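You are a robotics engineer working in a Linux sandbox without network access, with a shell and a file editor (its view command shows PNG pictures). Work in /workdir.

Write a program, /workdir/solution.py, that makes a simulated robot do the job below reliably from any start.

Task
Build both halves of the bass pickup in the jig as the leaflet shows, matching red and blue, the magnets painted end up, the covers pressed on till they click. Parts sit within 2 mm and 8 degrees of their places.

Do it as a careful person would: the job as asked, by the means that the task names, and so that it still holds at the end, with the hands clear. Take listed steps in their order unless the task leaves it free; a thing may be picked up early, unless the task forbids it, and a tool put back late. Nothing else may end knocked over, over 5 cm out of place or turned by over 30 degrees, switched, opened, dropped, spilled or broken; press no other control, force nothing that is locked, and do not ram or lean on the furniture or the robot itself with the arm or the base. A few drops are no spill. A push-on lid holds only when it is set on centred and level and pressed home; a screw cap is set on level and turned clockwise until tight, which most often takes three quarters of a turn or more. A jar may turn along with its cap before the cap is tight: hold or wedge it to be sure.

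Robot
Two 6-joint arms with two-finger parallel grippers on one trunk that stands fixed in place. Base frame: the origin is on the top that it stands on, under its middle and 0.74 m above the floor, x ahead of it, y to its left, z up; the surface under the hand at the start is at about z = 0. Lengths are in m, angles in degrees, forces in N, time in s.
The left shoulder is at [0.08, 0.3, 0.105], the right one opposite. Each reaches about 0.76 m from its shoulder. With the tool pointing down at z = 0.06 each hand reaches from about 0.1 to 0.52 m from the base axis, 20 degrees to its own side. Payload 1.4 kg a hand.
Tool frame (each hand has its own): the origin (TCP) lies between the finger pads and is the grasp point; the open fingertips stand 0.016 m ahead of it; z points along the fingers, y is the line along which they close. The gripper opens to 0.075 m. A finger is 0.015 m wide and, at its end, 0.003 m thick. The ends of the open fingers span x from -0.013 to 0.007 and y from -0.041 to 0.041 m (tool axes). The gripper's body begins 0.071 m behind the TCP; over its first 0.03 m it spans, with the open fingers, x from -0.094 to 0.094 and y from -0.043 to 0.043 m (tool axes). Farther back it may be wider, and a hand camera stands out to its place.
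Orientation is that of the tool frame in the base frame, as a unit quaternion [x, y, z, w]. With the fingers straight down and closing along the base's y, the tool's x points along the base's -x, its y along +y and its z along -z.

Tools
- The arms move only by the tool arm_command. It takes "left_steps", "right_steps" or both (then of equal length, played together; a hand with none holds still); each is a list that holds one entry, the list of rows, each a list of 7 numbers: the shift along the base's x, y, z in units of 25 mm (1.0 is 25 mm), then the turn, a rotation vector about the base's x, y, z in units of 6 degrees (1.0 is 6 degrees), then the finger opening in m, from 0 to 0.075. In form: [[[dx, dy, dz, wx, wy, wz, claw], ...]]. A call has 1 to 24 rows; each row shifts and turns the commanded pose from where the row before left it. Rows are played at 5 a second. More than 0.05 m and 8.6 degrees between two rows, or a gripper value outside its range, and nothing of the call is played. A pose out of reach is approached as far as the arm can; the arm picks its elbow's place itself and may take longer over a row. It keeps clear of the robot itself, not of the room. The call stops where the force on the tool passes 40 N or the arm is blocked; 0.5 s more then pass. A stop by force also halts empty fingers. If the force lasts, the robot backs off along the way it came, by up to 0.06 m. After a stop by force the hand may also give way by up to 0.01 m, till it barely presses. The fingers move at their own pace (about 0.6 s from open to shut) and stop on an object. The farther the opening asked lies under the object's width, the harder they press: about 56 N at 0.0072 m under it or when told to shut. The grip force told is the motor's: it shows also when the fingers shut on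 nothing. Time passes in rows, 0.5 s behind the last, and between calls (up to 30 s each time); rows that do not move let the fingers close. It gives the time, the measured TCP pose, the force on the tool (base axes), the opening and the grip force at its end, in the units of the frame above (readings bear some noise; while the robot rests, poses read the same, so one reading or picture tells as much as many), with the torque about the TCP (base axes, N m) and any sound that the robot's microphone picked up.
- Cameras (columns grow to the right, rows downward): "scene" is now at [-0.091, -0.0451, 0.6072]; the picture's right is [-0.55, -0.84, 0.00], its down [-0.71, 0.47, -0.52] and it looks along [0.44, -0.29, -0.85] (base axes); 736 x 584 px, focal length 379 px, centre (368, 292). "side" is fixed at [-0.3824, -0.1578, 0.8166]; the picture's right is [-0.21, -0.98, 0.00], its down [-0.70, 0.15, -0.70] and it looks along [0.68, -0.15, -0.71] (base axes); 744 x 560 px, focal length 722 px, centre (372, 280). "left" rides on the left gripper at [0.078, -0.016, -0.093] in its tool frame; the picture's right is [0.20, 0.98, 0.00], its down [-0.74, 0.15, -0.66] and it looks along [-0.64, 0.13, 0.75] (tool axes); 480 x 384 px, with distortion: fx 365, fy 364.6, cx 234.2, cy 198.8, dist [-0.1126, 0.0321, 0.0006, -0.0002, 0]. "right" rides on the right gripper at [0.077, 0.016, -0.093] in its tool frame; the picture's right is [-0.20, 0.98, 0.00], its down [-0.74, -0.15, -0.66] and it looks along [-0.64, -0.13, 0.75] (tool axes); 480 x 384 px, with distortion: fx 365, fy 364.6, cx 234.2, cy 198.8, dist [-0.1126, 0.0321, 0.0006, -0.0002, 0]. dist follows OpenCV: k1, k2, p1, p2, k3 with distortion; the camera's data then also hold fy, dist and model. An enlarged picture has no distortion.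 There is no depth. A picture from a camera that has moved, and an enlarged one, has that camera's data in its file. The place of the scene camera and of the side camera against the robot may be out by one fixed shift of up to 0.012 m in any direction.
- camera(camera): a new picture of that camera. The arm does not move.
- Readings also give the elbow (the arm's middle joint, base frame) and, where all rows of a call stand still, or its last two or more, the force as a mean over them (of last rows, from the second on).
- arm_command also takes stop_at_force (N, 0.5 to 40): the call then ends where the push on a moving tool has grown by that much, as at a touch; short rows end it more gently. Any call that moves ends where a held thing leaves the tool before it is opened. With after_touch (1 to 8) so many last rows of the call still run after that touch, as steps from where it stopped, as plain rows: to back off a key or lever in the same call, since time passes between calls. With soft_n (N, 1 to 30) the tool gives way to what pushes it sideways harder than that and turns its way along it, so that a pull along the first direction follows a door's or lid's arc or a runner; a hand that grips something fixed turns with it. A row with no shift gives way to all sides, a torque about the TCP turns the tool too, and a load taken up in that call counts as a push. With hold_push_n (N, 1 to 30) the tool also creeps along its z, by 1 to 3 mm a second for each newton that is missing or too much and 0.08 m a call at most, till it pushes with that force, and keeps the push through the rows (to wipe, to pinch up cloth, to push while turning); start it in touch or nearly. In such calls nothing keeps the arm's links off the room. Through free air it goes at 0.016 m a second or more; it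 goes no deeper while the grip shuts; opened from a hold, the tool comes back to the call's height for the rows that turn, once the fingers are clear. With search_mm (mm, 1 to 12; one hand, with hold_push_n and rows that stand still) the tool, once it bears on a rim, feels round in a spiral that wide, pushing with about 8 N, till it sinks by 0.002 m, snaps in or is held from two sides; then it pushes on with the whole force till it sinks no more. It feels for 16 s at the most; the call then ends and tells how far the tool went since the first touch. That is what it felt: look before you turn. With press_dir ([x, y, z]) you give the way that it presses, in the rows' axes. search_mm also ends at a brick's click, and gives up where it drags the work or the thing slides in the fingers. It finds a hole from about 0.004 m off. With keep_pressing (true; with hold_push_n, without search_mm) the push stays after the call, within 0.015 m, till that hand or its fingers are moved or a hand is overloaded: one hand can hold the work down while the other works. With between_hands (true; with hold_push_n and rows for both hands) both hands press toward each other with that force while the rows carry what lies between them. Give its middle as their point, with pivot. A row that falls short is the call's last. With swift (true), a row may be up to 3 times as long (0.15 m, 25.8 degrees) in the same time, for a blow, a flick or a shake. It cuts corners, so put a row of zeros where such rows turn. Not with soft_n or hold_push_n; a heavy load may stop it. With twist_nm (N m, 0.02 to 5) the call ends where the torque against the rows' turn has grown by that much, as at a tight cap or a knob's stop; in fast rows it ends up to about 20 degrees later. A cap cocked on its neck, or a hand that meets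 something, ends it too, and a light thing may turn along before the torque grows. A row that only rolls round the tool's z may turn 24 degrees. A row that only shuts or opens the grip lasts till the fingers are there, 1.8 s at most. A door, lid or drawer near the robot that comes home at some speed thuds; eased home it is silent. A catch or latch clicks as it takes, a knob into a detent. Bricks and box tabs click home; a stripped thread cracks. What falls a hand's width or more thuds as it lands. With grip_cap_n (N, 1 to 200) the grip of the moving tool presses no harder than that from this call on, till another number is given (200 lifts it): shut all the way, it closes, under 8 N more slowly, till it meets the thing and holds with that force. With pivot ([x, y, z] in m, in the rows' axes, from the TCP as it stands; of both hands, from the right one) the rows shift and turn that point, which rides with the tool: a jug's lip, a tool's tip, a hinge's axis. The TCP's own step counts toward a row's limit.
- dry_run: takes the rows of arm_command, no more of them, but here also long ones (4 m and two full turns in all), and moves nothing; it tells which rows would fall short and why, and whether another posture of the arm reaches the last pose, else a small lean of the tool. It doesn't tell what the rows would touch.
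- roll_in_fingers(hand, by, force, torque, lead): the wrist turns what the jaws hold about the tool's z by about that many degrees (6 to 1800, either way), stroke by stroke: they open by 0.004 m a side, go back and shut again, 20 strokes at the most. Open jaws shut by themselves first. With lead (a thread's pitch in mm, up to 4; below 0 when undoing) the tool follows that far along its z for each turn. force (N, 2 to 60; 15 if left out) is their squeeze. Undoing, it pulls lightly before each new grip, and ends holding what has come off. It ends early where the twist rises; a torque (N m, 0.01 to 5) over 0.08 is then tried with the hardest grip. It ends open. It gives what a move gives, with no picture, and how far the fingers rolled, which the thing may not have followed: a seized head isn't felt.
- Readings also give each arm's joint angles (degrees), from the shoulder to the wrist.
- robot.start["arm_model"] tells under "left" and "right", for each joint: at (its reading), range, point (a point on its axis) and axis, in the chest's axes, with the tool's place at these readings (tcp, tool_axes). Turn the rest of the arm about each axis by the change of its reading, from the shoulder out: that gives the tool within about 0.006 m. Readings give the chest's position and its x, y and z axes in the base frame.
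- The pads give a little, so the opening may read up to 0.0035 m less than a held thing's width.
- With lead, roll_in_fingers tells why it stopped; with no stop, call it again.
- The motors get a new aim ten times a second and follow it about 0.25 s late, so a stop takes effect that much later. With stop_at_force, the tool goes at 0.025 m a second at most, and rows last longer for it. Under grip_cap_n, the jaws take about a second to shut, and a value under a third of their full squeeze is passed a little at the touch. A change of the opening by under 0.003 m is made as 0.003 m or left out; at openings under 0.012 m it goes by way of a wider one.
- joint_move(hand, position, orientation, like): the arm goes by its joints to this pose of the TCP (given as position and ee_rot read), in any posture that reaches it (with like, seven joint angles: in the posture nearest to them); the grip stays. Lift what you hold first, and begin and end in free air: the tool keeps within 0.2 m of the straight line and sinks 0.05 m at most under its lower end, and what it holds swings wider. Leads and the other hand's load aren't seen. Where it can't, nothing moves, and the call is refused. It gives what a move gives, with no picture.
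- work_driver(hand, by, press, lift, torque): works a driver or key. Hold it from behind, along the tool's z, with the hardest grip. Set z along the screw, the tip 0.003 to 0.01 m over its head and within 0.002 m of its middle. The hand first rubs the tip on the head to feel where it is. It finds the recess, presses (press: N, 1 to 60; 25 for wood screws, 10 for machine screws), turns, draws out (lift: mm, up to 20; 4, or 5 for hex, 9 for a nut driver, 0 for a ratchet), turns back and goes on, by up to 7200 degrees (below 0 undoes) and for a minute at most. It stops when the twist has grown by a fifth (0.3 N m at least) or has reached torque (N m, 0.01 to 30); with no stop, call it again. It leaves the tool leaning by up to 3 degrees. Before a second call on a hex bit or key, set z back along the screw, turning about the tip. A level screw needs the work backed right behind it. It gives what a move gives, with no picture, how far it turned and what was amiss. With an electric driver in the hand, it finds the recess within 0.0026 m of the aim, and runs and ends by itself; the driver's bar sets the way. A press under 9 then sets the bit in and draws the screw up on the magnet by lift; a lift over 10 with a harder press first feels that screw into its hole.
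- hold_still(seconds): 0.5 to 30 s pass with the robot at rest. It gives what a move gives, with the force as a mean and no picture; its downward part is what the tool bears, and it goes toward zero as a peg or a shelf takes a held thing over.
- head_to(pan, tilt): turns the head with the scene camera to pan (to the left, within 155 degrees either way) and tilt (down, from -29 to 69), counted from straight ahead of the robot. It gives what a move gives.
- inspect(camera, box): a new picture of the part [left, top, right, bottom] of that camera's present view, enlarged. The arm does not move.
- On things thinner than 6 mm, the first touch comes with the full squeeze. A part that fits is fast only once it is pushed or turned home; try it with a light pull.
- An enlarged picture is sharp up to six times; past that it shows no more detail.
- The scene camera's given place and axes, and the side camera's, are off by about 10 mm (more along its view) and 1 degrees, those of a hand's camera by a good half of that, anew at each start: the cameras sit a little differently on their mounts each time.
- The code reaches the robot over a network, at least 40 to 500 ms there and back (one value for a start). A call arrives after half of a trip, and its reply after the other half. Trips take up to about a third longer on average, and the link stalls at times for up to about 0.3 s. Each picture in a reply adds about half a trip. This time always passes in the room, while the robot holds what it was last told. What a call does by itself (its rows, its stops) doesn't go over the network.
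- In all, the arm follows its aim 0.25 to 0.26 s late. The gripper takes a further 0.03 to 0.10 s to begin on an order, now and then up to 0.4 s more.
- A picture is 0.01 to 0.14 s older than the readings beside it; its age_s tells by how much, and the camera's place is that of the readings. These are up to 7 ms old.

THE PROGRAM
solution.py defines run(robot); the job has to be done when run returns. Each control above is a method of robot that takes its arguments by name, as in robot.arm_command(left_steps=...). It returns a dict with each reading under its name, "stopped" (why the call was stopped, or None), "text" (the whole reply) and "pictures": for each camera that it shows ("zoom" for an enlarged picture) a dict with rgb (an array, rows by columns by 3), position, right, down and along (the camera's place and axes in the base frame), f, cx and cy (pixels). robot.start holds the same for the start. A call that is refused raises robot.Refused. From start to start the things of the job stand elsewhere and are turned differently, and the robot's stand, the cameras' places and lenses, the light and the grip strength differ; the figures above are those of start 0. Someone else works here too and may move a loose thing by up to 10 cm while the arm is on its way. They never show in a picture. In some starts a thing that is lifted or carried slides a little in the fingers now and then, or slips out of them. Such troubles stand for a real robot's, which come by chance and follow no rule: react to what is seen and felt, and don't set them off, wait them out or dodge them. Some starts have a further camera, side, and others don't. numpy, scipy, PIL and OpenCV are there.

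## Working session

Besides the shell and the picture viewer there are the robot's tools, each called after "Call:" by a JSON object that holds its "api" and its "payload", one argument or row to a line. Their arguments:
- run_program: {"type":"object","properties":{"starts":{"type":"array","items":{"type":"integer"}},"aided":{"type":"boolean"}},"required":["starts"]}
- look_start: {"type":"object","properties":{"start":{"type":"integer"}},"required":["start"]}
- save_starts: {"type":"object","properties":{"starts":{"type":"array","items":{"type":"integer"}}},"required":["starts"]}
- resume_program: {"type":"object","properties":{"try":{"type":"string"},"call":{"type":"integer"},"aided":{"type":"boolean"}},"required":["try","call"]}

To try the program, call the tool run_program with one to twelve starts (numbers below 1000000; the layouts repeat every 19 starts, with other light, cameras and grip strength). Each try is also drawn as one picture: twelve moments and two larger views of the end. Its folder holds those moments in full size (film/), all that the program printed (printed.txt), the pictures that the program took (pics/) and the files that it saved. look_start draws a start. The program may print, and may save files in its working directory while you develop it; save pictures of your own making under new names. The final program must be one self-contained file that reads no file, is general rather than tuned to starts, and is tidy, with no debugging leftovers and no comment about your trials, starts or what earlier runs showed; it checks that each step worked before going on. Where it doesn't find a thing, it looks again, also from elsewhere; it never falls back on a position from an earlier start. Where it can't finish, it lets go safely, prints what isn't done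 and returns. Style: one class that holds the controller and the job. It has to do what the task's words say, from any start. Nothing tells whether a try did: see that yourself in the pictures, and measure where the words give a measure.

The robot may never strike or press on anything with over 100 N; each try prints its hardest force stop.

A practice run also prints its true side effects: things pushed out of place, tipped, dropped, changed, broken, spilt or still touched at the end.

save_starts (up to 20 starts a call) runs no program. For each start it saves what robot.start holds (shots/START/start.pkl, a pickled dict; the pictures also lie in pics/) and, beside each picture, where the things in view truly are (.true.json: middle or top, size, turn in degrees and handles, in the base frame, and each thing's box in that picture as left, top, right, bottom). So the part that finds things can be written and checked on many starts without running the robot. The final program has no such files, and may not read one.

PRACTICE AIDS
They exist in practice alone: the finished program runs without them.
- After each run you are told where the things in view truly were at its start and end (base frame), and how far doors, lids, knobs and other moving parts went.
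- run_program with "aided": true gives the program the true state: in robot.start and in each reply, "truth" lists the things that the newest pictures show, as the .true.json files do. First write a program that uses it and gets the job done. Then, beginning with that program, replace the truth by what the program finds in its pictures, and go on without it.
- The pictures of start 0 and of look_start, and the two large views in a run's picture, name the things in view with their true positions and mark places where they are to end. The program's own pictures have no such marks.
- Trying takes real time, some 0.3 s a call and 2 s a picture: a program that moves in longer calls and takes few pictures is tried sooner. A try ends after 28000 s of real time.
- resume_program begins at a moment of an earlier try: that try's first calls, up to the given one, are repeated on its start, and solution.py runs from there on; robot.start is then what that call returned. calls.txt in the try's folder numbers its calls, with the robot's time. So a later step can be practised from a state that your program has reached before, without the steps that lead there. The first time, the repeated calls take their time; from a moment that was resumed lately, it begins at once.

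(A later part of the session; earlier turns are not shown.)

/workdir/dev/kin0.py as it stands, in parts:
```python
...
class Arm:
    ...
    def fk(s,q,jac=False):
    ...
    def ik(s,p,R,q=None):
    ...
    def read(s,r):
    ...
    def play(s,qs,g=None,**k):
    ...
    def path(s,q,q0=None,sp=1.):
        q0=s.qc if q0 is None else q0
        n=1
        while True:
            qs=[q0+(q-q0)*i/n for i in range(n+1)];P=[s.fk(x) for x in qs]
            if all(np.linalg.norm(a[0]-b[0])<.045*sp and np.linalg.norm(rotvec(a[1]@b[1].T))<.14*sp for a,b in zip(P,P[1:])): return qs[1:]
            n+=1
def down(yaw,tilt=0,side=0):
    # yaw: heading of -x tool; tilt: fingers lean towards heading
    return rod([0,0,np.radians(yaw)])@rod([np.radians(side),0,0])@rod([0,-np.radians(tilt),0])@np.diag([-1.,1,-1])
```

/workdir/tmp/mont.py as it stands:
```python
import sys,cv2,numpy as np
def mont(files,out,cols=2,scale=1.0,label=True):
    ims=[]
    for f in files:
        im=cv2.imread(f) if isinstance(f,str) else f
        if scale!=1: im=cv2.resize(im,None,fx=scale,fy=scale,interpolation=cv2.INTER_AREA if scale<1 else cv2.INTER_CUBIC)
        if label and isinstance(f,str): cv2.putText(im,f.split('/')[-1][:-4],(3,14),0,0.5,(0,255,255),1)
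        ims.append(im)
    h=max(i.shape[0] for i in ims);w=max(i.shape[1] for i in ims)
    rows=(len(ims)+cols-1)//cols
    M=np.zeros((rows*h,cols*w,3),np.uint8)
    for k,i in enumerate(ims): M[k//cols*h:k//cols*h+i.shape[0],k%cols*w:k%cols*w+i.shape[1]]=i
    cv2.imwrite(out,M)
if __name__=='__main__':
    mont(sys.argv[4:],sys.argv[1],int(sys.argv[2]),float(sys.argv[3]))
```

Call:
{"api": "run_program", "payload": {
  "starts": [15,0,1,4],
  "aided": true
}}

```text
start 15: the program ran to its end; ended at 64 s after 30 calls; force stops 0; side effects: none; picture: runs/004_start15/film.png
truly, at the start (base frame, m): base plate middle [0.43, -0.002, 0.004], turned 179.0 degrees; red coil middle [0.116, 0.055, 0.007], turned -173.0 degrees; red magnet middle [0.339, 0.431, 0.009], turned 79.0 degrees; red magnet middle [0.315, 0.345, 0.009], turned 68.0 degrees; red magnet middle [0.171, 0.275, 0.009], turned 54.0 degrees; red magnet middle [0.422, 0.094, 0.009], turned -175.0 degrees; base plate middle [0.366, -0.229, 0.004], turned -54.0 degrees; blue coil middle [0.116, -0.13, 0.007], turned 60.0 degrees; blue magnet middle [0.358, 0.029, 0.009], turned 124.0 degrees; blue magnet middle [0.164, -0.09, 0.009], turned -49.0 degrees; blue magnet middle [0.249, -0.177, 0.015], turned -95.0 degrees; blue magnet middle [0.175, -0.126, 0.009], turned 157.0 degrees; pickup cover middle [0.33, 0.231, 0.006], turned -65.0 degrees; pickup cover middle [0.424, -0.081, 0.006], turned 135.0 degrees; magnet holder middle [0.242, 0.295, 0.006], turned -90.0 degrees; magnet holder middle [0.25, -0.16, 0.006], turned -95.0 degrees
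truly, at the end (base frame, m): base plate middle [0.43, -0.002, 0.004], turned 179.0 degrees; red coil middle [0.116, 0.055, 0.007], turned -173.0 degrees; red magnet middle [0.339, 0.431, 0.009], turned 79.0 degrees; red magnet middle [0.315, 0.345, 0.009], turned 68.0 degrees; red magnet middle [0.171, 0.275, 0.009], turned 54.0 degrees; red magnet middle [0.422, 0.094, 0.009], turned -175.0 degrees; base plate middle [0.366, -0.229, 0.004], turned -54.0 degrees; blue coil middle [0.116, -0.13, 0.007], turned 60.0 degrees; blue magnet middle [0.358, 0.029, 0.009], turned 124.0 degrees; blue magnet middle [0.164, -0.09, 0.009], turned -49.0 degrees; blue magnet middle [0.249, -0.177, 0.015], turned -95.0 degrees; blue magnet middle [0.175, -0.126, 0.009], turned 157.0 degrees; pickup cover middle [0.33, 0.231, 0.006], turned -65.0 degrees; pickup cover middle [0.424, -0.081, 0.006], turned 135.0 degrees; magnet holder middle [0.242, 0.295, 0.006], turned -90.0 degrees; magnet holder middle [0.25, -0.16, 0.006], turned -95.0 degrees

start 0: the program ran to its end; ended at 63 s after 30 calls; force stops 0; side effects: none; picture: runs/004_start0/film.png
truly, at the start (base frame, m): base plate middle [0.421, -0.049, 0.004], turned 35.0 degrees; red coil middle [0.226, -0.214, 0.007], turned -162.0 degrees; red magnet middle [0.162, -0.035, 0.009], turned 161.0 degrees; red magnet middle [0.101, -0.073, 0.015], turned -45.0 degrees; red magnet middle [0.192, -0.154, 0.009], turned -77.0 degrees; red magnet middle [0.231, -0.085, 0.009], turned 158.0 degrees; base plate middle [0.436, -0.515, 0.004], turned 118.0 degrees; blue coil middle [0.463, -0.119, 0.007], turned -75.0 degrees; blue magnet middle [0.481, -0.275, 0.009], turned -99.0 degrees;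 blue magnet middle [0.348, -0.292, 0.009], turned -130.0 degrees; blue magnet middle [0.621, -0.275, 0.009], turned 18.0 degrees; blue magnet middle [0.564, -0.418, 0.009], turned -43.0 degrees; pickup cover middle [0.298, -0.003, 0.006], turned -119.0 degrees; pickup cover middle [0.567, -0.178, 0.006], turned 9.0 degrees; magnet holder middle [0.479, -0.349, 0.006], turned -45.0 degrees; pickup leaflet middle [0.571, 0.041, 0.133], turned -44.0 degrees
truly, at the end (base frame, m): base plate middle [0.421, -0.049, 0.004], turned 35.0 degrees; red coil middle [0.226, -0.214, 0.007], turned -162.0 degrees; red magnet middle [0.162, -0.035, 0.009], turned 161.0 degrees; red magnet middle [0.101, -0.073, 0.015], turned -45.0 degrees; red magnet middle [0.192, -0.154, 0.009], turned -77.0 degrees; red magnet middle [0.231, -0.085, 0.009], turned 158.0 degrees; base plate middle [0.436, -0.515, 0.004], turned 118.0 degrees; blue coil middle [0.463, -0.119, 0.007], turned -75.0 degrees; blue magnet middle [0.481, -0.275, 0.009], turned -99.0 degrees; blue magnet middle [0.348, -0.292, 0.009], turned -130.0 degrees; pickup cover middle [0.298, -0.003, 0.006], turned -119.0 degrees; pickup cover middle [0.567, -0.178, 0.006], turned 9.0 degrees; magnet holder middle [0.479, -0.349, 0.006], turned -45.0 degrees; magnet holder middle [0.113, -0.085, 0.006], turned -45.0 degrees; pickup leaflet middle [0.571, 0.041, 0.133], turned -44.0 degrees

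start 1: the program ran to its end; ended at 60 s after 30 calls; force stops 0; side effects: none; picture: runs/004_start1/film.png
truly, at the start (base frame, m): base plate middle [0.217, 0.123, 0.004], turned -44.0 degrees; red coil middle [0.249, -0.009, 0.007], turned 46.0 degrees; red magnet middle [0.149, 0.067, 0.009], turned -138.0 degrees; red magnet middle [0.19, 0.002, 0.009], turned 83.0 degrees; red magnet middle [0.306, -0.048, 0.009], turned -127.0 degrees; red magnet middle [0.437, -0.12, 0.009], turned -111.0 degrees; base plate middle [0.351, -0.012, 0.004], turned 42.0 degrees; blue coil middle [0.723, -0.222, 0.007], turned -165.0 degrees; blue magnet middle [0.451, -0.157, 0.009], turned -50.0 degrees; blue magnet middle [0.471, -0.39, 0.015], turned -19.0 degrees; blue magnet middle [0.503, -0.401, 0.015], turned -19.0 degrees; blue magnet middle [0.601, -0.345, 0.009], turned 167.0 degrees; pickup cover middle [0.194, -0.209, 0.006], turned -98.0 degrees; pickup cover middle [0.546, -0.274, 0.006], turned 105.0 degrees; magnet holder middle [0.487, -0.396, 0.006], turned -19.0 degrees; pickup leaflet middle [0.565, 0.063, 0.133], turned -47.0 degrees
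truly, at the end (base frame, m): base plate middle [0.217, 0.123, 0.004], turned -44.0 degrees; red coil middle [0.249, -0.009, 0.007], turned 46.0 degrees; red magnet middle [0.149, 0.067, 0.009], turned -138.0 degrees; red magnet middle [0.19, 0.002, 0.009], turned 83.0 degrees; red magnet middle [0.306, -0.048, 0.009], turned -127.0 degrees; red magnet middle [0.437, -0.12, 0.009], turned -111.0 degrees; base plate middle [0.351, -0.012, 0.004], turned 42.0 degrees; blue coil middle [0.723, -0.222, 0.007], turned -165.0 degrees; blue magnet middle [0.451, -0.157, 0.009], turned -50.0 degrees; blue magnet middle [0.471, -0.39, 0.015], turned -19.0 degrees; blue magnet middle [0.503, -0.401, 0.015], turned -19.0 degrees; blue magnet middle [0.601, -0.345, 0.009], turned 167.0 degrees; pickup cover middle [0.194, -0.209, 0.006], turned -98.0 degrees; pickup cover middle [0.546, -0.274, 0.006], turned 105.0 degrees; magnet holder middle [0.175, -0.045, 0.006], turned -45.0 degrees; magnet holder middle [0.487, -0.396, 0.006], turned -19.0 degrees

start 4: the program ran to its end; ended at 56 s after 30 calls; force stops 0; side effects: none; picture: runs/004_start4/film.png
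truly, at the start (base frame, m): base plate middle [0.626, 0.249, 0.004], turned 6.0 degrees; red coil middle [0.521, 0.173, 0.007], turned 56.0 degrees; red magnet middle [0.342, 0.339, 0.009], turned 136.0 degrees; red magnet middle [0.396, 0.236, 0.015], turned -133.0 degrees; red magnet middle [0.373, 0.212, 0.015], turned -133.0 degrees; red magnet middle [0.179, 0.285, 0.009], turned 104.0 degrees; base plate middle [0.399, 0.062, 0.004], turned -18.0 degrees; blue coil middle [0.142, 0.144, 0.007], turned -3.0 degrees; blue magnet middle [0.11, 0.086, 0.009], turned -157.0 degrees; blue magnet middle [0.232, -0.089, 0.015], turned -163.0 degrees; blue magnet middle [0.199, -0.099, 0.015], turned -163.0 degrees; blue magnet middle [-0.056, 0.057, 0.009], turned -155.0 degrees; pickup cover middle [0.331, -0.034, 0.006], turned 176.0 degrees; pickup cover middle [0.236, 0.249, 0.006], turned -7.0 degrees; magnet holder middle [0.385, 0.224, 0.006], turned -133.0 degrees; magnet holder middle [0.216, -0.094, 0.006], turned -163.0 degrees
truly, at the end (base frame, m): base plate middle [0.626, 0.249, 0.004], turned 6.0 degrees; red coil middle [0.521, 0.173, 0.007], turned 56.0 degrees; red magnet middle [0.342, 0.339, 0.009], turned 136.0 degrees; red magnet middle [0.396, 0.236, 0.015], turned -133.0 degrees; red magnet middle [0.373, 0.212, 0.015], turned -133.0 degrees; red magnet middle [0.179, 0.285, 0.009], turned 104.0 degrees; base plate middle [0.399, 0.062, 0.004], turned -18.0 degrees; blue coil middle [0.142, 0.144, 0.007], turned -3.0 degrees; blue magnet middle [0.11, 0.086, 0.009], turned -157.0 degrees; blue magnet middle [0.232, -0.089, 0.015], turned -163.0 degrees; blue magnet middle [0.199, -0.099, 0.015], turned -163.0 degrees; blue magnet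 middle [-0.056, 0.057, 0.009], turned -155.0 degrees; pickup cover middle [0.331, -0.034, 0.006], turned 176.0 degrees; pickup cover middle [0.236, 0.249, 0.006], turned -7.0 degrees; magnet holder middle [0.385, 0.224, 0.006], turned -133.0 degrees; magnet holder middle [0.216, -0.094, 0.006], turned -163.0 degrees
```

```bash
cd /workdir; ls runs; grep real runs/00[4-7]*/printed.txt
```

```text
002_start15
003_start15
004_start0
004_start1
004_start15
004_start4
runs/004_start0/printed.txt:real 160.2013897895813 51.82472586631775
runs/004_start1/printed.txt:real 160.78516578674316 49.25595211982727
runs/004_start15/printed.txt:real 164.5239017009735 50.61190938949585
runs/004_start4/printed.txt:real 162.04704809188843 44.26117253303528
```

```bash
cd /workdir; cat runs/004_start15/printed.txt | sed 's/  */ /g'; grep dither runs/004_start{0,1,4}/printed.txt -h | sed 's/  */ /g' | cut -d']' -f2-4
cat > tmp/t.py <<'E'
import sys;sys.path.insert(0,'dev')
from kin0 import *
np.set_printoptions(precision=2,suppress=True,linewidth=200)
for s,n in ((15,'left'),(0,'right'),(1,'right'),(4,'left')):
    a=Arm(pickle.load(open(f'shots/{s}/start.pkl','rb')),n)
    L=pickle.load(open(f'runs/004_start{s}/log.pkl','rb'))
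    E=[];T=[]
    for l in L[1:]:
        J=a.fk(l['q'],True)[2]
        w=np.r_[l['r'].get(n+'_mean force',l['r'][n+'_contact_force']),l['r'][n+'_ft_torque']]
        E.append(l['qs'][-1]-l['q']);T.append(-J.T@w)
    E=np.array(E);T=np.array(T)
    print(s,'K',np.array([np.polyfit(E[:,j],T[:,j],1)[0] for j in range(6)]),'dead',np.degrees((E[2]-E[1])/2),'mid',np.degrees((E[2]+E[1])/2))
E
python3 tmp/t.py
```

```text
go 1.9 [0. 0. 0. 0. 0. 0.] [ 0.09 1.39 -0.86 0.83 -0.7 0.19] [-0.9 -2.46 -2.57] [1.98, -0.78, 0.27] [0.02, 0.05, 0.02]
step 3.3 [ 3. 3. -3. 3. 3. 3.] [ 2.78 1.57 -1.31 1.84 2.2 2.42] [-5.07 -7.6 -0.96] [-1.64, 0.89, -0.85] [-0.04, 0.02, 0.0]
step 4.7 [-3. -3. 3. -3. -3. -3.] [-2.73 -1.85 2.11 -2.1 -1.86 -1.86] [ 2.42 8.98 -0.68] [1.77, -0.67, 0.25] [0.02, 0.05, 0.03]
step 6.1 [ 2. 2. -2. 2. 2. 2.] [ 2.01 0.72 -0.26 0.6 1.18 1.13] [-4.16 -6.05 -1.88] [-1.82, 1.02, -0.28] [-0.02, -0.02, 0.01]
step 7.5 [-2. -2. 2. -2. -2. -2.] [-1.63 -0.72 1.33 -1.3 -0.9 -0.88] [ 1.21 5.94 -2.43] [1.84, -1.04, 0.66] [0.04, 0.03, 0.02]
step 9.1 [ 1.5 1.5 -1.5 1.5 1.5 1.5] [ 1.3 0.43 -0.12 0.51 0.52 0.59] [-3.62 -4.23 -1.14] [-1.9, 1.2, -0.62] [-0.02, 0.02, 0.03]
step 10.4 [-1.5 -1.5 1.5 -1.5 -1.5 -1.5] [-0.95 -0.01 0.71 -0.79 -0.32 -0.33] [ 1.06 3.82 -3.08] [1.59, -0.87, 0.19] [0.04, 0.05, 0.0]
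step 11.9 [ 1.2 1.2 -1.2 1.2 1.2 1.2] [0.81 0.1 0.08 0.37 0.44 0.37] [-2.93 -2.01 -0.44] [-1.33, 0.8, -0.82] [-0.07, 0.0, -0.05]
step 13.3 [-1.2 -1.2 1.2 -1.2 -1.2 -1.2] [-0.6 -0.04 0.28 -0.29 -0.11 -0.07] [ 0.75 2.54 -1.03] [1.74, -1.21, 0.54] [0.05, -0.01, 0.06]
step 14.7 [ 1. 1. -1. 1. 1. 1.] [0.68 0.08 0.22 0.21 0.23 0.09] [-2.93 -1.76 -0.97] [-1.36, 0.85, -0.39] [-0.03, -0.03, -0.05]
step 16.1 [-1. -1. 1. -1. -1. -1.] [-0.34 -0.06 0.31 -0.16 0.01 -0.01] [-0.22 1.9 -0.96] [1.12, -0.7, 0.35] [-0.01, 0.05, 0.01]
step 17.6 [ 0.8 0.8 -0.8 0.8 0.8 0.8] [0.51 0.05 0.23 0.07 0.18 0.11] [-2.15 -1.32 -0.98] [-0.83, 0.59, -0.36] [-0.05, -0.04, -0.02]
step 19.0 [-0.8 -0.8 0.8 -0.8 -0.8 -0.8] [-0.29 -0.04 0.3 -0.18 -0.01 0.01] [-0.23 1.52 -1.03] [0.55, -0.22, -0.11] [0.04, 0.02, 0.02]
step 20.4 [ 0.6 0.6 -0.6 0.6 0.6 0.6] [0.21 0.04 0.22 0.03 0.2 0.09] [-1.37 -0.04 -0.93] [0.02, 0.5, -0.39] [0.02, -0.04, -0.03]
step 21.8 [-0.6 -0.6 0.6 -0.6 -0.6 -0.6] [-0.21 0. 0.28 -0.11 -0.01 -0. ] [-0.54 1.29 -1.08] [0.56, -0.59, -0.14] [0.01, 0.04, 0.06]
step 23.2 [ 0.4 0.4 -0.4 0.4 0.4 0.4] [0.13 0.05 0.25 0.03 0.14 0.06] [-1.43 0.23 -1.08] [-0.36, 0.53, -0.42] [-0.03, 0.0, 0.0]
step 24.6 [-0.4 -0.4 0.4 -0.4 -0.4 -0.4] [-0.1 -0.01 0.28 -0.09 0.1 -0. ] [-0.71 1.1 -1.02] [0.29, -0.41, 0.44] [0.0, 0.0, -0.01]
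step 26.1 [ 0.2 0.2 -0.2 0.2 0.2 0.2] [ 0.01 -0.02 0.25 -0.01 0.1 -0. ] [-1.05 0.66 -0.79] [-0.28, 0.15, 0.02] [-0.04, 0.0, 0.01]
step 27.5 [-0.2 -0.2 0.2 -0.2 -0.2 -0.2] [-0.12 -0.04 0.29 -0.1 0.05 -0.01] [-0.67 1.04 -0.9 ] [0.71, -0.12, 0.03] [0.0, -0.01, 0.02]
step 28.9 [0. 0. 0. 0. 0. 0.] [-0.01 -0. 0.24 0.01 0.09 0.03] [-1.1 0.71 -0.84] [-0.32, 0.42, -0.26] [0.01, -0.01, -0.01]
off 30.3 [ 3. 3. -3. 3. 3. 3.] [ 2.62 1.89 -1.57 1.95 1.91 1.8 ] [-4.32 -7.48 -1.42] [-1.52, 0.81, -0.6] [-0.02, 0.04, 0.0]
dither1 35.9 [0. 0. 0. 0. 0. 0.] [-0.01 0.75 -0.16 0.45 0.4 0.3 ] [-1.05 1.44 -2.43] None [0.0, 0.01, 0.0]
off 37.3 [-3. -3. 3. -3. -3. -3.] [-2.67 -1.94 2.3 -2.18 -1.88 -2.1 ] [ 1.78 9.03 -1.04] [1.86, -0.82, 0.6] [0.04, 0.01, 0.04]
dither1 42.9 [0. 0. 0. 0. 0. 0.] [ 0.08 -0.54 0.61 -0.27 -0.21 -0.36] [-1.82 -0.08 0.06] None [-0.01, 0.01, -0.05]
off 44.3 [ 3. 3. -3. 3. 3. 3.] [ 2.66 1.69 -1.38 1.85 2.11 2.09] [-4.68 -7.17 -1.24] [-1.48, 1.42, -0.66] [-0.05, 0.0, 0.0]
dither1 50.0 [0. 0. 0. 0. 0. 0.] [-0.01 0.73 -0.11 0.35 0.4 0.3 ] [-0.92 1.38 -2.61] None [-0.01, 0.0, -0.02]
off 51.4 [ 3. 3. -3. 3. 3. 3.] [ 2.49 1.61 -1.32 1.92 1.89 1.69] [-4.97 -6.47 -1. ] [-1.67, 1.06, -0.32] [-0.03, -0.01, -0.03]
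dither2 57.1 [0. 0. 0. 0. 0. 0.] [-0.05 0.28 0.3 0.22 0.09 -0.02] [-2.25 1.42 -2.12] None [0.01, -0.01, -0.03]
off 58.5 [-3. -3. 3. -3. -3. -3.] [-2.52 -1.85 2.3 -2.21 -2.07 -2.19] [ 1.49 7.86 -1.39] [1.76, -1.19, 0.33] [0.03, 0.07, 0.06]
dither2 64.1 [0. 0. 0. 0. 0. 0.] [-0.01 0.14 0.41 -0.17 0.02 -0.19] [-1.28 0.77 -2.23] None [0.04, 0.01, 0.0]
real 164.5239017009735 50.61190938949585
 
 [-0.02 0.77 0.19 0.42 0.52 0.24] [-2.53 -2.51 -3.78] None [-0.01, 0.02, 0.0
 [-0. -0.61 0.61 -0.6 -0.29 -0.35] [-0.41 0.44 0.18] None [0.02, 0.03, 0.04
 [-0.07 0.71 0.11 0.31 0.48 0.23] [-1.63 -2.28 -3.32] None [-0.03, -0.03, 0.02
 [-0.01 0.38 0.34 0.36 0.18 -0.18] [-2.98 -1.88 -2.58] None [-0.01, -0.01, 0.01
 [ 0.08 0.04 0.49 -0.13 -0.1 -0.15] [-2.09 -0.21 -1.99] None [0.0, -0.02, 0.0
 [0.07 0.72 0.04 0.44 0.61 0.12] [-1.86 -2.15 -2.99] None [-0.02, 0.0, -0.01
 [ 0.02 -0.4 0.51 -0.48 -0.41 -0.17] [-0.75 0.95 -0.39] None [0.0, -0.04, 0.02
 [-0.08 0.75 -0.13 0.48 0.43 -0.1 ] [-1.09 -2.22 -2.5 ] None [0.0, 0.02, 0.0
 [ 0.08 -0.03 0.28 0.26 0.29 -0.09] [-2.11 -1.38 -0.63] None [0.0, -0.02, -0.01
 [-0.08 -0.1 0.47 -0.18 -0.25 0. ] [-1.63 -0.24 -1.36] None [-0.01, -0.03, -0.01
 [ 0.03 0.79 -0.11 0.31 0.71 0.11] [-0.49 2.15 -2.92] None [0.02, -0.01, 0.05
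 [-0.08 -0.59 0.6 -0.28 -0.5 -0.2 ] [-1.75 -0.33 0.34] None [0.01, -0.04, -0.01
 [-0.06 0.87 -0.19 0.47 0.76 0.13] [-0.57 2.76 -2.83] None [0.01, 0.0, 0.01
 [-0.1 -0.02 0.19 0.1 0.4 -0.17] [-0.66 2.14 -0.51] None [0.03, -0.02, -0.02
 [-0.15 -0.25 0.3 0.05 -0.38 -0.25] [-1.54 0.37 0.11] None [0.0, -0.01, -0.02
15 K [  7.99  -7.35  29.25 -22.07  -1.99   2.3 ] dead [ 0.13  1.21 -1.32  1.15  0.98  1.01] mid [-0.14  0.06 -0.43  0.25 -0.16 -0.13]
0 K [  7.    -7.41  33.59 -21.24  -1.67   2.36] dead [ 0.26  1.14 -0.91  0.97  0.87  0.69] mid [ 0.12 -0.01  0.02 -0.24 -0.11  0.03]
1 K [ 10.37  -7.48  30.75 -20.    -0.04   1.62] dead [ 0.    1.19 -1.08  1.19  1.01  0.59] mid [ 0.1   0.17 -0.29 -0.05 -0.12  0.22]
4 K [  5.98  -7.22  31.85 -23.65  -0.27   2.52] dead [ 0.11  1.21 -1.12  1.03  1.35  0.82] mid [-0.07  0.15 -0.51  0.23 -0.16 -0.11]
```

```bash
cd /workdir; cat > tmp/t.py <<'E'
import json,numpy as np
c=json.load(open('runs/002_start15/pics/006_zoom.json'))
def bp(u,v,z):
    d=np.array(c['right'])*(u-c['cx'])/c['f']+np.array(c['down'])*(v-c['cy'])/c['f']+c['along']
    p=np.array(c['position']);return (p+d*(z-p[2])/d[2]).round(4)
for n,(u,v) in dict(s1=(134,201),s2=(620,234),s3=(611,406),s4=(96,368),c1=(119,187),c2=(641,221),c3=(632,427),c4=(74,386)).items(): print(n,bp(u,v,.012))
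print(bp(519,137,.019),bp(372,4,.019))
E
python3 tmp/t.py
cat dev/kin0.py > solution.py; cat >> solution.py <<'E'
def run(robot):
    np.set_printoptions(precision=2,suppress=True,linewidth=200)
    n='left'
    a=Arm(robot.start,n,robot)
    shots=[]
    def shot(tag,cam=n,box=None):
        r=robot.camera(camera=cam) if box is None else robot.inspect(camera=cam,box=box)
        p=list(r['pictures'].values())[0]
        shots.append(dict(tag=tag,pic=p,q=a.q.copy(),qc=a.qc.copy(),gap=a.r[n+'_finger_gap']))
        if len(shots)<2: print(r['text'])
    def go(p,R,g=None):
        q=a.ik(np.array(p),R)
        if q is None: print('no ik',p); return False
        a.play(a.path(q)+[q]*3,g); return True
    jig=np.array([.28,.08,.012])
    go([.27,.08,.1],down(0),.075);shot('f75')
    for g in (.05,.03,.016,.008,0):
        a.play([a.qc]*3,g);shot('f%d'%(g*1000))
        if g<.02: shot('fz%d'%(g*1000),n,[160,90,320,218])
    shot('side','scene',[300,170,400,290])
    shot('side2','side',[120,160,340,380])
    k=0
    for yaw,tilt,side,h,back in [(0,0,0,.05,0),(0,-15,0,.1,0),(-30,0,0,.1,0.0),(-60,0,0,.1,0),(-90,0,0,.1,0),(-90,0,0,.05,0),(-120,0,0,.1,0),(-150,0,0,.1,0),(-90,-20,0,.08,0),(-45,20,0,.1,0.05),(-45,0,15,.1,0.0),(-45,0,-15,.1,0.0),(-45,0,0,.14,.1),(-45,0,0,.07,.1),(-45,0,0,.07,0),(30,0,0,.1,0),(60,0,0,.1,0),(0,0,0,.1,0),(0,0,0,.05,0)]:
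        d=np.array([np.cos(np.radians(yaw)),np.sin(np.radians(yaw)),0])
        if go(jig+[0,0,h]-d*(back+.04*h/.1),down(yaw,tilt,side),.075):
            shot('jig%d'%k)
            if k==4: shot('side3','scene',[280,170,380,290])
        k+=1
    for nm,p,yaw in (('plate',[.43,0,.0],0),('plate2',[.43,0,.0],-80),('mag',[.358,.029,0],-40),('cover',[.33,.231,0],-65),('cover2',[.33,.231,0],25),('coil',[.116,.055,0],-83)):
        d=np.array([np.cos(np.radians(yaw)),np.sin(np.radians(yaw)),0])
        if go(np.array(p)+[0,0,.05]-d*.025,down(yaw),.075):
            shot(nm);shot(nm+'z',n,[110,50,360,250])
    pickle.dump(shots,open('shots.pkl','wb'))
    go([.3,.15,.08],down(-20))
    q=a.qc.copy();a.log=[]
    S=np.array([.5,1,-1,1,1,1.])
    for amp in np.r_[np.arange(0,2.6,.1),np.arange(2.5,-1.5,-.1)]:
        a.play([q+np.radians(amp)*S])
    pickle.dump(a.log,open('log.pkl','wb'))
    print(' '*3000)
E
```

```text
s1 [0.3333 0.1698 0.012 ]
s2 [ 0.3313 -0.0194  0.012 ]
s3 [ 0.2552 -0.0186  0.012 ]
s4 [0.2576 0.1714 0.012 ]
c1 [0.3395 0.1768 0.012 ]
c2 [ 0.3379 -0.0273  0.012 ]
c3 [ 0.247  -0.0265  0.012 ]
c4 [0.2495 0.1781 0.012 ]
[0.3697 0.0221 0.019 ] [0.4337 0.0865 0.019 ]
```

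Call:
{"api": "run_program", "payload": {
  "starts": [15],
  "aided": true
}}

```text
start 15: the program ran to its end; ended at 163 s after 141 calls; force stops 0; side effects: none; picture: runs/005_start15/film.png
truly, at the start (base frame, m): base plate middle [0.43, -0.002, 0.004], turned 179.0 degrees; red coil middle [0.116, 0.055, 0.007], turned -173.0 degrees; red magnet middle [0.339, 0.431, 0.009], turned 79.0 degrees; red magnet middle [0.315, 0.345, 0.009], turned 68.0 degrees; red magnet middle [0.171, 0.275, 0.009], turned 54.0 degrees; red magnet middle [0.422, 0.094, 0.009], turned -175.0 degrees; base plate middle [0.366, -0.229, 0.004], turned -54.0 degrees; blue coil middle [0.116, -0.13, 0.007], turned 60.0 degrees; blue magnet middle [0.358, 0.029, 0.009], turned 124.0 degrees; blue magnet middle [0.164, -0.09, 0.009], turned -49.0 degrees; blue magnet middle [0.249, -0.177, 0.015], turned -95.0 degrees; blue magnet middle [0.175, -0.126, 0.009], turned 157.0 degrees; pickup cover middle [0.33, 0.231, 0.006], turned -65.0 degrees; pickup cover middle [0.424, -0.081, 0.006], turned 135.0 degrees; magnet holder middle [0.242, 0.295, 0.006], turned -90.0 degrees; magnet holder middle [0.25, -0.16, 0.006], turned -95.0 degrees
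truly, at the end (base frame, m): base plate middle [0.43, -0.002, 0.004], turned 179.0 degrees; red coil middle [0.116, 0.055, 0.007], turned -173.0 degrees; red magnet middle [0.339, 0.431, 0.009], turned 79.0 degrees; red magnet middle [0.315, 0.345, 0.009], turned 68.0 degrees; red magnet middle [0.171, 0.275, 0.009], turned 54.0 degrees; red magnet middle [0.422, 0.094, 0.009], turned -175.0 degrees; base plate middle [0.366, -0.229, 0.004], turned -54.0 degrees; blue coil middle [0.116, -0.13, 0.007], turned 60.0 degrees; blue magnet middle [0.358, 0.029, 0.009], turned 125.0 degrees; blue magnet middle [0.164, -0.09, 0.009], turned -49.0 degrees; blue magnet middle [0.249, -0.177, 0.015], turned -95.0 degrees; blue magnet middle [0.175, -0.126, 0.009], turned 157.0 degrees; pickup cover middle [0.33, 0.231, 0.006], turned -65.0 degrees; pickup cover middle [0.424, -0.081, 0.006], turned 135.0 degrees; magnet holder middle [0.242, 0.295, 0.006], turned -90.0 degrees; magnet holder middle [0.25, -0.16, 0.006], turned -95.0 degrees
```

```bash
cd /workdir; cat runs/005*/printed.txt | sed 's/  */ /g'; ls runs/005*/pics/*.png | wc -l; python3 tmp/mont.py tmp/a.png 4 0.8 runs/005*/pics/00[1-9]*.png runs/005*/pics/01[2-4]*.png;  python3 tmp/mont.py tmp/b.png 3 0.8 runs/005*/pics/01[017]*zoom.png
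```

```text
taken
 
47
```

View /workdir/tmp/a.png

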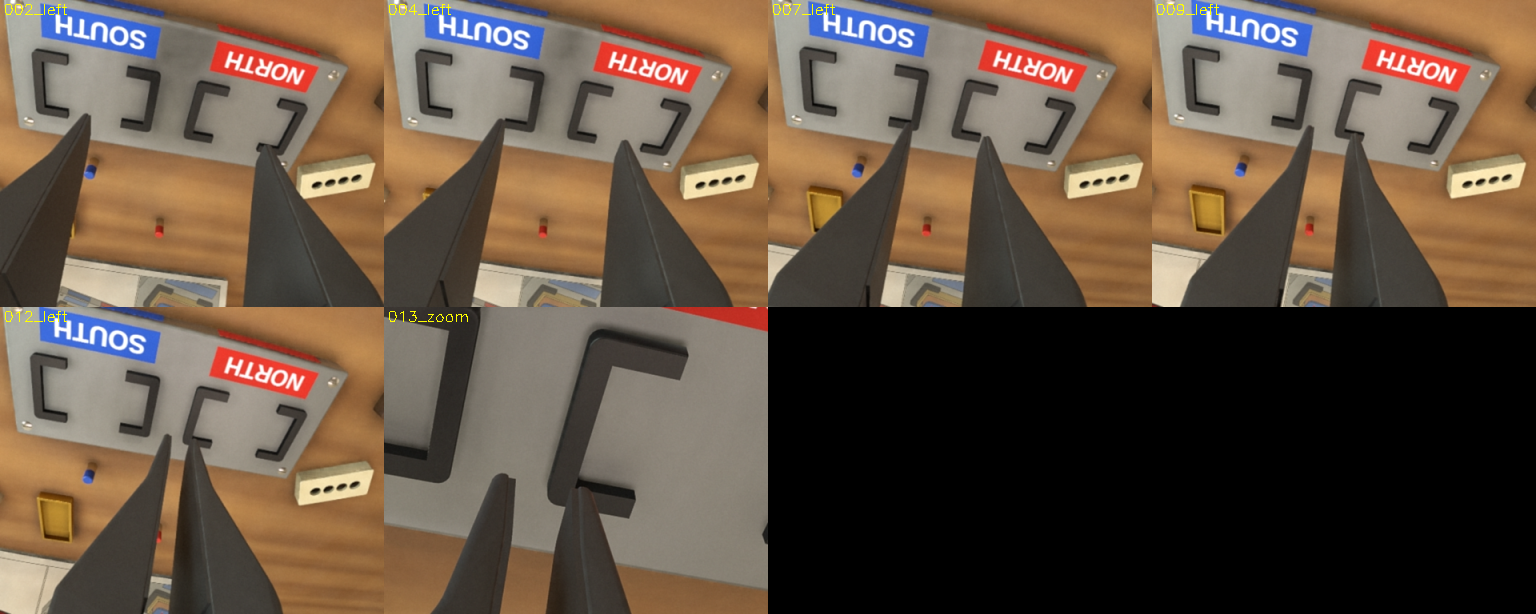

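View /workdir/tmp/b.png

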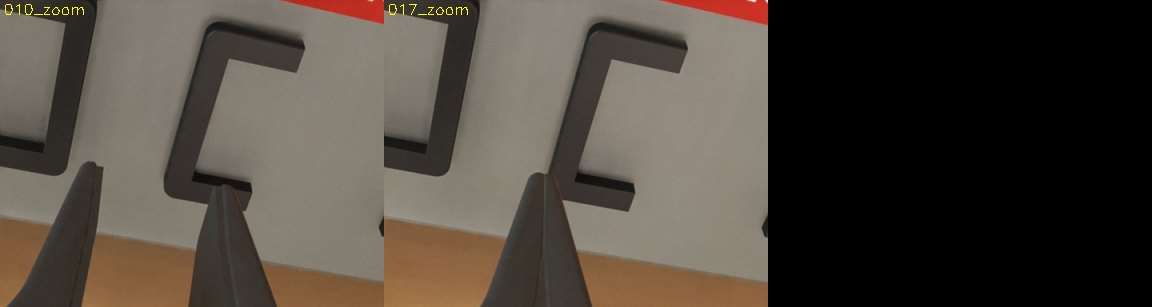

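```bash
cd /workdir; cat > tmp/t.py <<'E'
import sys;sys.path[:0]=['dev','tmp']
from kin0 import *
from mont import mont
S={s['tag']:s for s in pickle.load(open('runs/005_start15/shots.pkl','rb'))}
print(list(S))
g=lambda t:np.ascontiguousarray(S[t]['pic']['rgb'][:,:,::-1])
mont([g(t) for t in ('side','side3')],'tmp/a.png',2)
mont([g(t+'z') for t in ('plate','plate2','mag','cover','cover2','coil')],'tmp/b.png',3)
L=pickle.load(open('runs/005_start15/log.pkl','rb'))
q0=L[0]['qs'][-1]
np.set_printoptions(precision=2,suppress=True,linewidth=200)
im=np.full((600,1200,3),255,np.uint8)
cols=[(0,0,255),(0,160,0),(255,0,0),(0,160,255),(255,0,255),(160,160,0)]
Sg=np.array([.5,1,-1,1,1,1.])
for j in range(6):
    P=np.array([[i*18+5,380-np.degrees(l['q'][j]-q0[j])/Sg[j]*140] for i,l in enumerate(L)]).astype(np.int32)
    cv2.polylines(im,[P],False,cols[j],1,cv2.LINE_AA);cv2.putText(im,'j%d'%(j+1),(10+40*j,20),0,.6,cols[j],2)
P=np.array([[i*18+5,380-np.degrees(l['qs'][-1][1]-q0[1])*140] for i,l in enumerate(L)]).astype(np.int32)
cv2.polylines(im,[P],False,(0,0,0),1,cv2.LINE_AA)
cv2.imwrite('tmp/c.png',im)
E
python3 tmp/t.py
```

```text
['f75', 'f50', 'f30', 'f16', 'fz16', 'f8', 'fz8', 'f0', 'fz0', 'side', 'side2', 'jig0', 'jig1', 'jig2', 'jig3', 'jig4', 'side3', 'jig5', 'jig6', 'jig7', 'jig8', 'jig9', 'jig10', 'jig11', 'jig12', 'jig13', 'jig14', 'jig15', 'jig16', 'jig17', 'jig18', 'plate', 'platez', 'plate2', 'plate2z', 'mag', 'magz', 'cover', 'coverz', 'cover2', 'cover2z', 'coil', 'coilz']
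```

View /workdir/tmp/a.png

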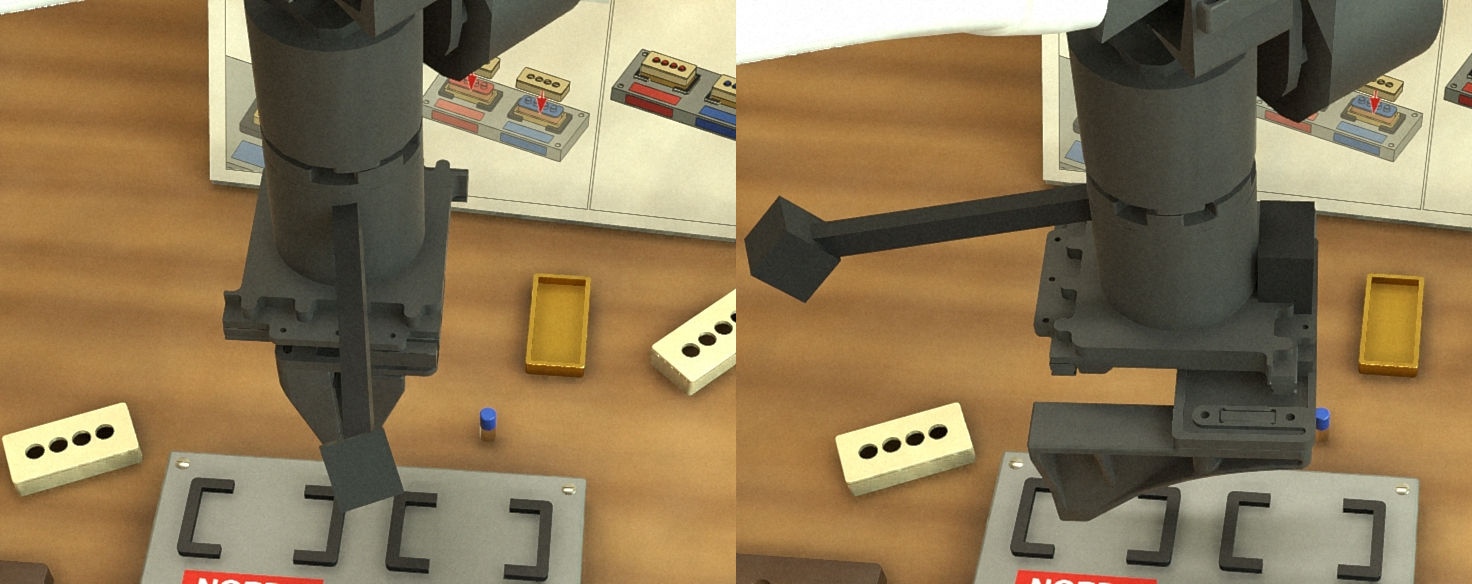

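View /workdir/tmp/b.png

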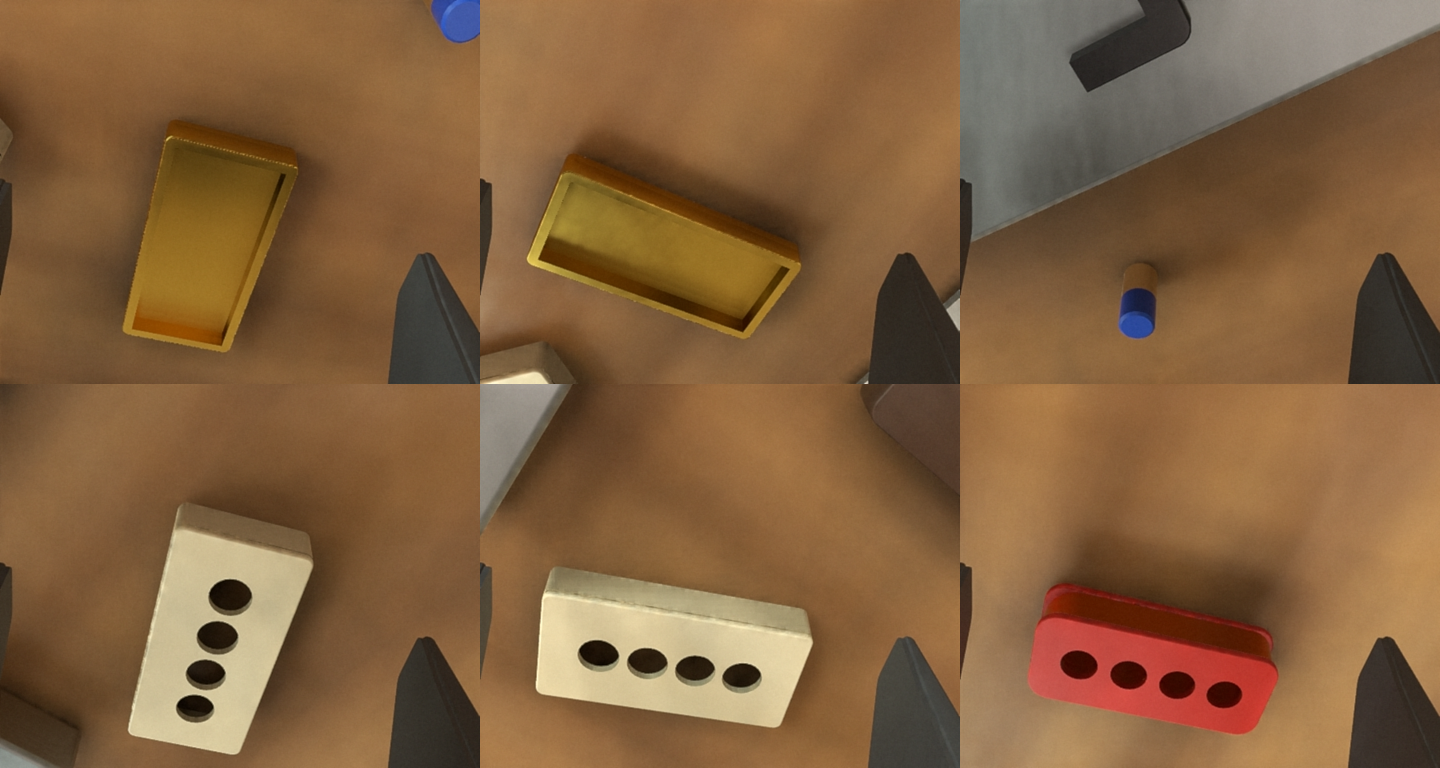

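View /workdir/tmp/c.png

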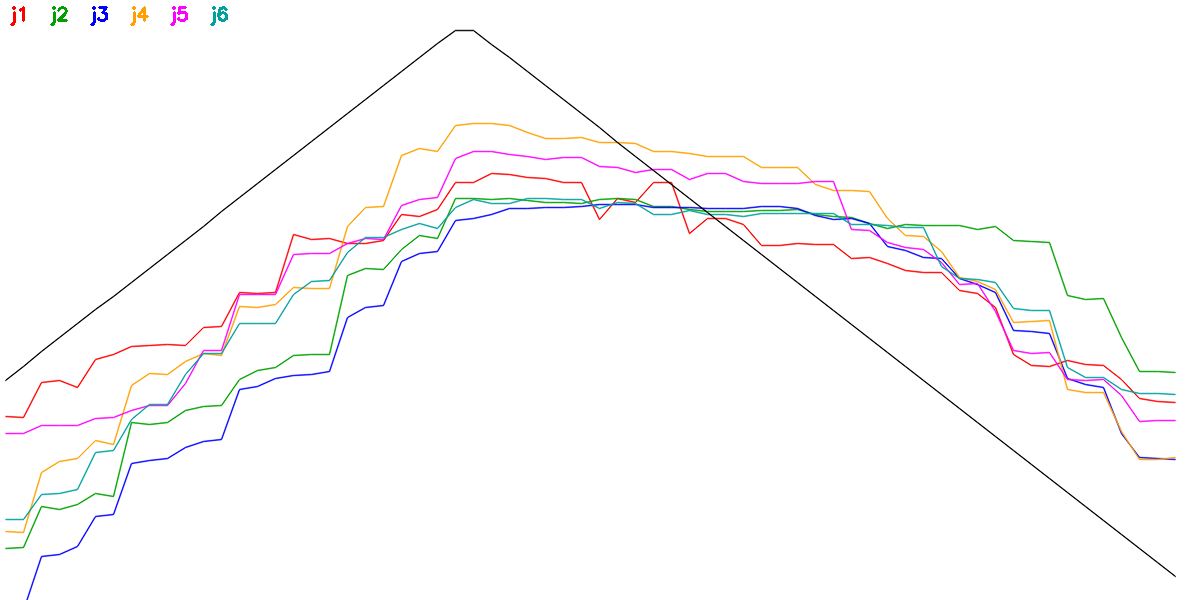

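```bash
cd /workdir; cat dev/kin0.py > solution.py; cat >> solution.py <<'E'
def run(robot):
    hp=robot.start['head pan, tilt'][0]
    n='left' if hp>0 else 'right'; sg=1 if hp>0 else -1
    a=Arm(robot.start,n,robot)
    q=a.ik(np.array([.32,.2*sg,.07]),down(-20*sg))
    a.play(a.path(q)+[q]*2,0.02)
    rng=np.random.default_rng(0);D=[]
    S=np.array([.4,1,1,1,1,1.])
    for k in range(180):
        mode=k%3
        q0=a.q.copy()
        u=np.radians(rng.uniform(-1.8,1.8,6))*S
        u=np.where(np.abs(q0-q)>.04,-np.sign(q0-q)*np.abs(u),u)
        if hp>0:
            if mode==0: a.play([q0+u]*3+[q0])
            elif mode==1: a.play([q0+u,q0])
            else: a.play([q0+u*.4]*3+[q0]);u=u*.4
        else:
            if mode==0: a.play([q0+u]*2)
            elif mode==1: a.read(robot.hold_still(seconds=1));u=a.qc-q0
            else: a.play([a.qc]*2);u=a.qc-q0
        D.append((mode,u,a.q-q0,q0))
    pickle.dump(D,open('log.pkl','wb'))
    print(' '*3000)
E
cat > tmp/plot.py <<'E'
import numpy as np,cv2
def scat(x,y,xr,yr,title='',w=260,h=260,grid=(.5,.25)):
    im=np.full((h,w,3),255,np.uint8)
    X=lambda v:int((v-xr[0])/(xr[1]-xr[0])*w);Y=lambda v:int(h-(v-yr[0])/(yr[1]-yr[0])*h)
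    for v in np.arange(-50,50)*grid[0]: cv2.line(im,(X(v),0),(X(v),h),(225,)*3 if v else (120,)*3)
    for v in np.arange(-50,50)*grid[1]: cv2.line(im,(0,Y(v)),(w,Y(v)),(225,)*3 if v else (120,)*3)
    for a,b in zip(x,y): cv2.circle(im,(X(a),Y(b)),2,(200,0,0),-1)
    cv2.putText(im,title,(3,14),0,.5,(0,0,0));cv2.rectangle(im,(0,0),(w-1,h-1),(0,0,0))
    return im
E
cat > tmp/t.py <<'E'
import sys;sys.path[:0]=['dev','tmp']
from kin0 import *
from plot import *
rows=[]
for s in (15,0):
  D=pickle.load(open(f'runs/006_start{s}/log.pkl','rb'))
  for m in range(3):
    U=np.degrees([d[1] for d in D if d[0]==m]);Q=np.degrees([d[2] for d in D if d[0]==m])
    yr=(-1,1) if (s,m) in((15,0),(0,0)) else (-.4,.4)
    rows.append(np.hstack([scat(U[:,j],Q[:,j],(-2,2),yr,f's{s} m{m} j{j+1}',250,190) for j in range(6)]))
cv2.imwrite('tmp/a.png',np.vstack(rows))
E
```

```text
(no output)
```

Call:
{"api": "run_program", "payload": {
  "starts": [15,0],
  "aided": true
}}

```text
start 15: the program ran to its end; ended at 269 s after 181 calls; force stops 0; side effects: none; picture: runs/006_start15/film.png
truly, at the start (base frame, m): base plate middle [0.43, -0.002, 0.004], turned 179.0 degrees; red coil middle [0.116, 0.055, 0.007], turned -173.0 degrees; red magnet middle [0.339, 0.431, 0.009], turned 79.0 degrees; red magnet middle [0.315, 0.345, 0.009], turned 68.0 degrees; red magnet middle [0.171, 0.275, 0.009], turned 54.0 degrees; red magnet middle [0.422, 0.094, 0.009], turned -175.0 degrees; base plate middle [0.366, -0.229, 0.004], turned -54.0 degrees; blue coil middle [0.116, -0.13, 0.007], turned 60.0 degrees; blue magnet middle [0.358, 0.029, 0.009], turned 124.0 degrees; blue magnet middle [0.164, -0.09, 0.009], turned -49.0 degrees; blue magnet middle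 [0.249, -0.177, 0.015], turned -95.0 degrees; blue magnet middle [0.175, -0.126, 0.009], turned 157.0 degrees; pickup cover middle [0.33, 0.231, 0.006], turned -65.0 degrees; pickup cover middle [0.424, -0.081, 0.006], turned 135.0 degrees; magnet holder middle [0.242, 0.295, 0.006], turned -90.0 degrees; magnet holder middle [0.25, -0.16, 0.006], turned -95.0 degrees
truly, at the end (base frame, m): base plate middle [0.43, -0.002, 0.004], turned 179.0 degrees; red coil middle [0.116, 0.055, 0.007], turned -173.0 degrees; red magnet middle [0.339, 0.431, 0.009], turned 79.0 degrees; red magnet middle [0.315, 0.345, 0.009], turned 68.0 degrees; red magnet middle [0.171, 0.275, 0.009], turned 54.0 degrees; red magnet middle [0.422, 0.094, 0.009], turned -175.0 degrees; base plate middle [0.366, -0.229, 0.004], turned -54.0 degrees; blue coil middle [0.116, -0.13, 0.007], turned 60.0 degrees; blue magnet middle [0.358, 0.029, 0.009], turned 124.0 degrees; blue magnet middle [0.164, -0.09, 0.009], turned -49.0 degrees; blue magnet middle [0.249, -0.177, 0.015], turned -95.0 degrees; blue magnet middle [0.175, -0.126, 0.009], turned 157.0 degrees; pickup cover middle [0.33, 0.231, 0.006], turned -65.0 degrees; pickup cover middle [0.424, -0.081, 0.006], turned 135.0 degrees; magnet holder middle [0.242, 0.295, 0.006], turned -90.0 degrees; magnet holder middle [0.25, -0.16, 0.006], turned -95.0 degrees

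start 0: the program ran to its end; ended at 249 s after 181 calls; force stops 0; side effects: none; picture: runs/006_start0/film.png
truly, at the start (base frame, m): base plate middle [0.421, -0.049, 0.004], turned 35.0 degrees; red coil middle [0.226, -0.214, 0.007], turned -162.0 degrees; red magnet middle [0.162, -0.035, 0.009], turned 161.0 degrees; red magnet middle [0.101, -0.073, 0.015], turned -45.0 degrees; red magnet middle [0.192, -0.154, 0.009], turned -77.0 degrees; red magnet middle [0.231, -0.085, 0.009], turned 158.0 degrees; base plate middle [0.436, -0.515, 0.004], turned 118.0 degrees; blue coil middle [0.463, -0.119, 0.007], turned -75.0 degrees; blue magnet middle [0.481, -0.275, 0.009], turned -99.0 degrees; blue magnet middle [0.348, -0.292, 0.009], turned -130.0 degrees; blue magnet middle [0.621, -0.275, 0.009], turned 18.0 degrees; blue magnet middle [0.564, -0.418, 0.009], turned -43.0 degrees; pickup cover middle [0.298, -0.003, 0.006], turned -119.0 degrees; pickup cover middle [0.567, -0.178, 0.006], turned 9.0 degrees; magnet holder middle [0.479, -0.349, 0.006], turned -45.0 degrees; pickup leaflet middle [0.571, 0.041, 0.133], turned -44.0 degrees
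truly, at the end (base frame, m): base plate middle [0.421, -0.049, 0.004], turned 35.0 degrees; red coil middle [0.226, -0.214, 0.007], turned -162.0 degrees; red magnet middle [0.162, -0.035, 0.009], turned 161.0 degrees; red magnet middle [0.101, -0.073, 0.015], turned -45.0 degrees; red magnet middle [0.192, -0.154, 0.009], turned -77.0 degrees; red magnet middle [0.231, -0.085, 0.009], turned 158.0 degrees; base plate middle [0.436, -0.515, 0.004], turned 118.0 degrees; blue coil middle [0.463, -0.119, 0.007], turned -75.0 degrees; blue magnet middle [0.481, -0.275, 0.009], turned -99.0 degrees; blue magnet middle [0.348, -0.292, 0.009], turned -130.0 degrees; pickup cover middle [0.298, -0.003, 0.006], turned -119.0 degrees; pickup cover middle [0.567, -0.178, 0.006], turned 9.0 degrees; magnet holder middle [0.113, -0.085, 0.006], turned -45.0 degrees; magnet holder middle [0.479, -0.349, 0.006], turned -45.0 degrees; pickup leaflet middle [0.571, 0.041, 0.133], turned -44.0 degrees
```

```bash
cd /workdir; python3 tmp/t.py
```

```text
(no output)
```

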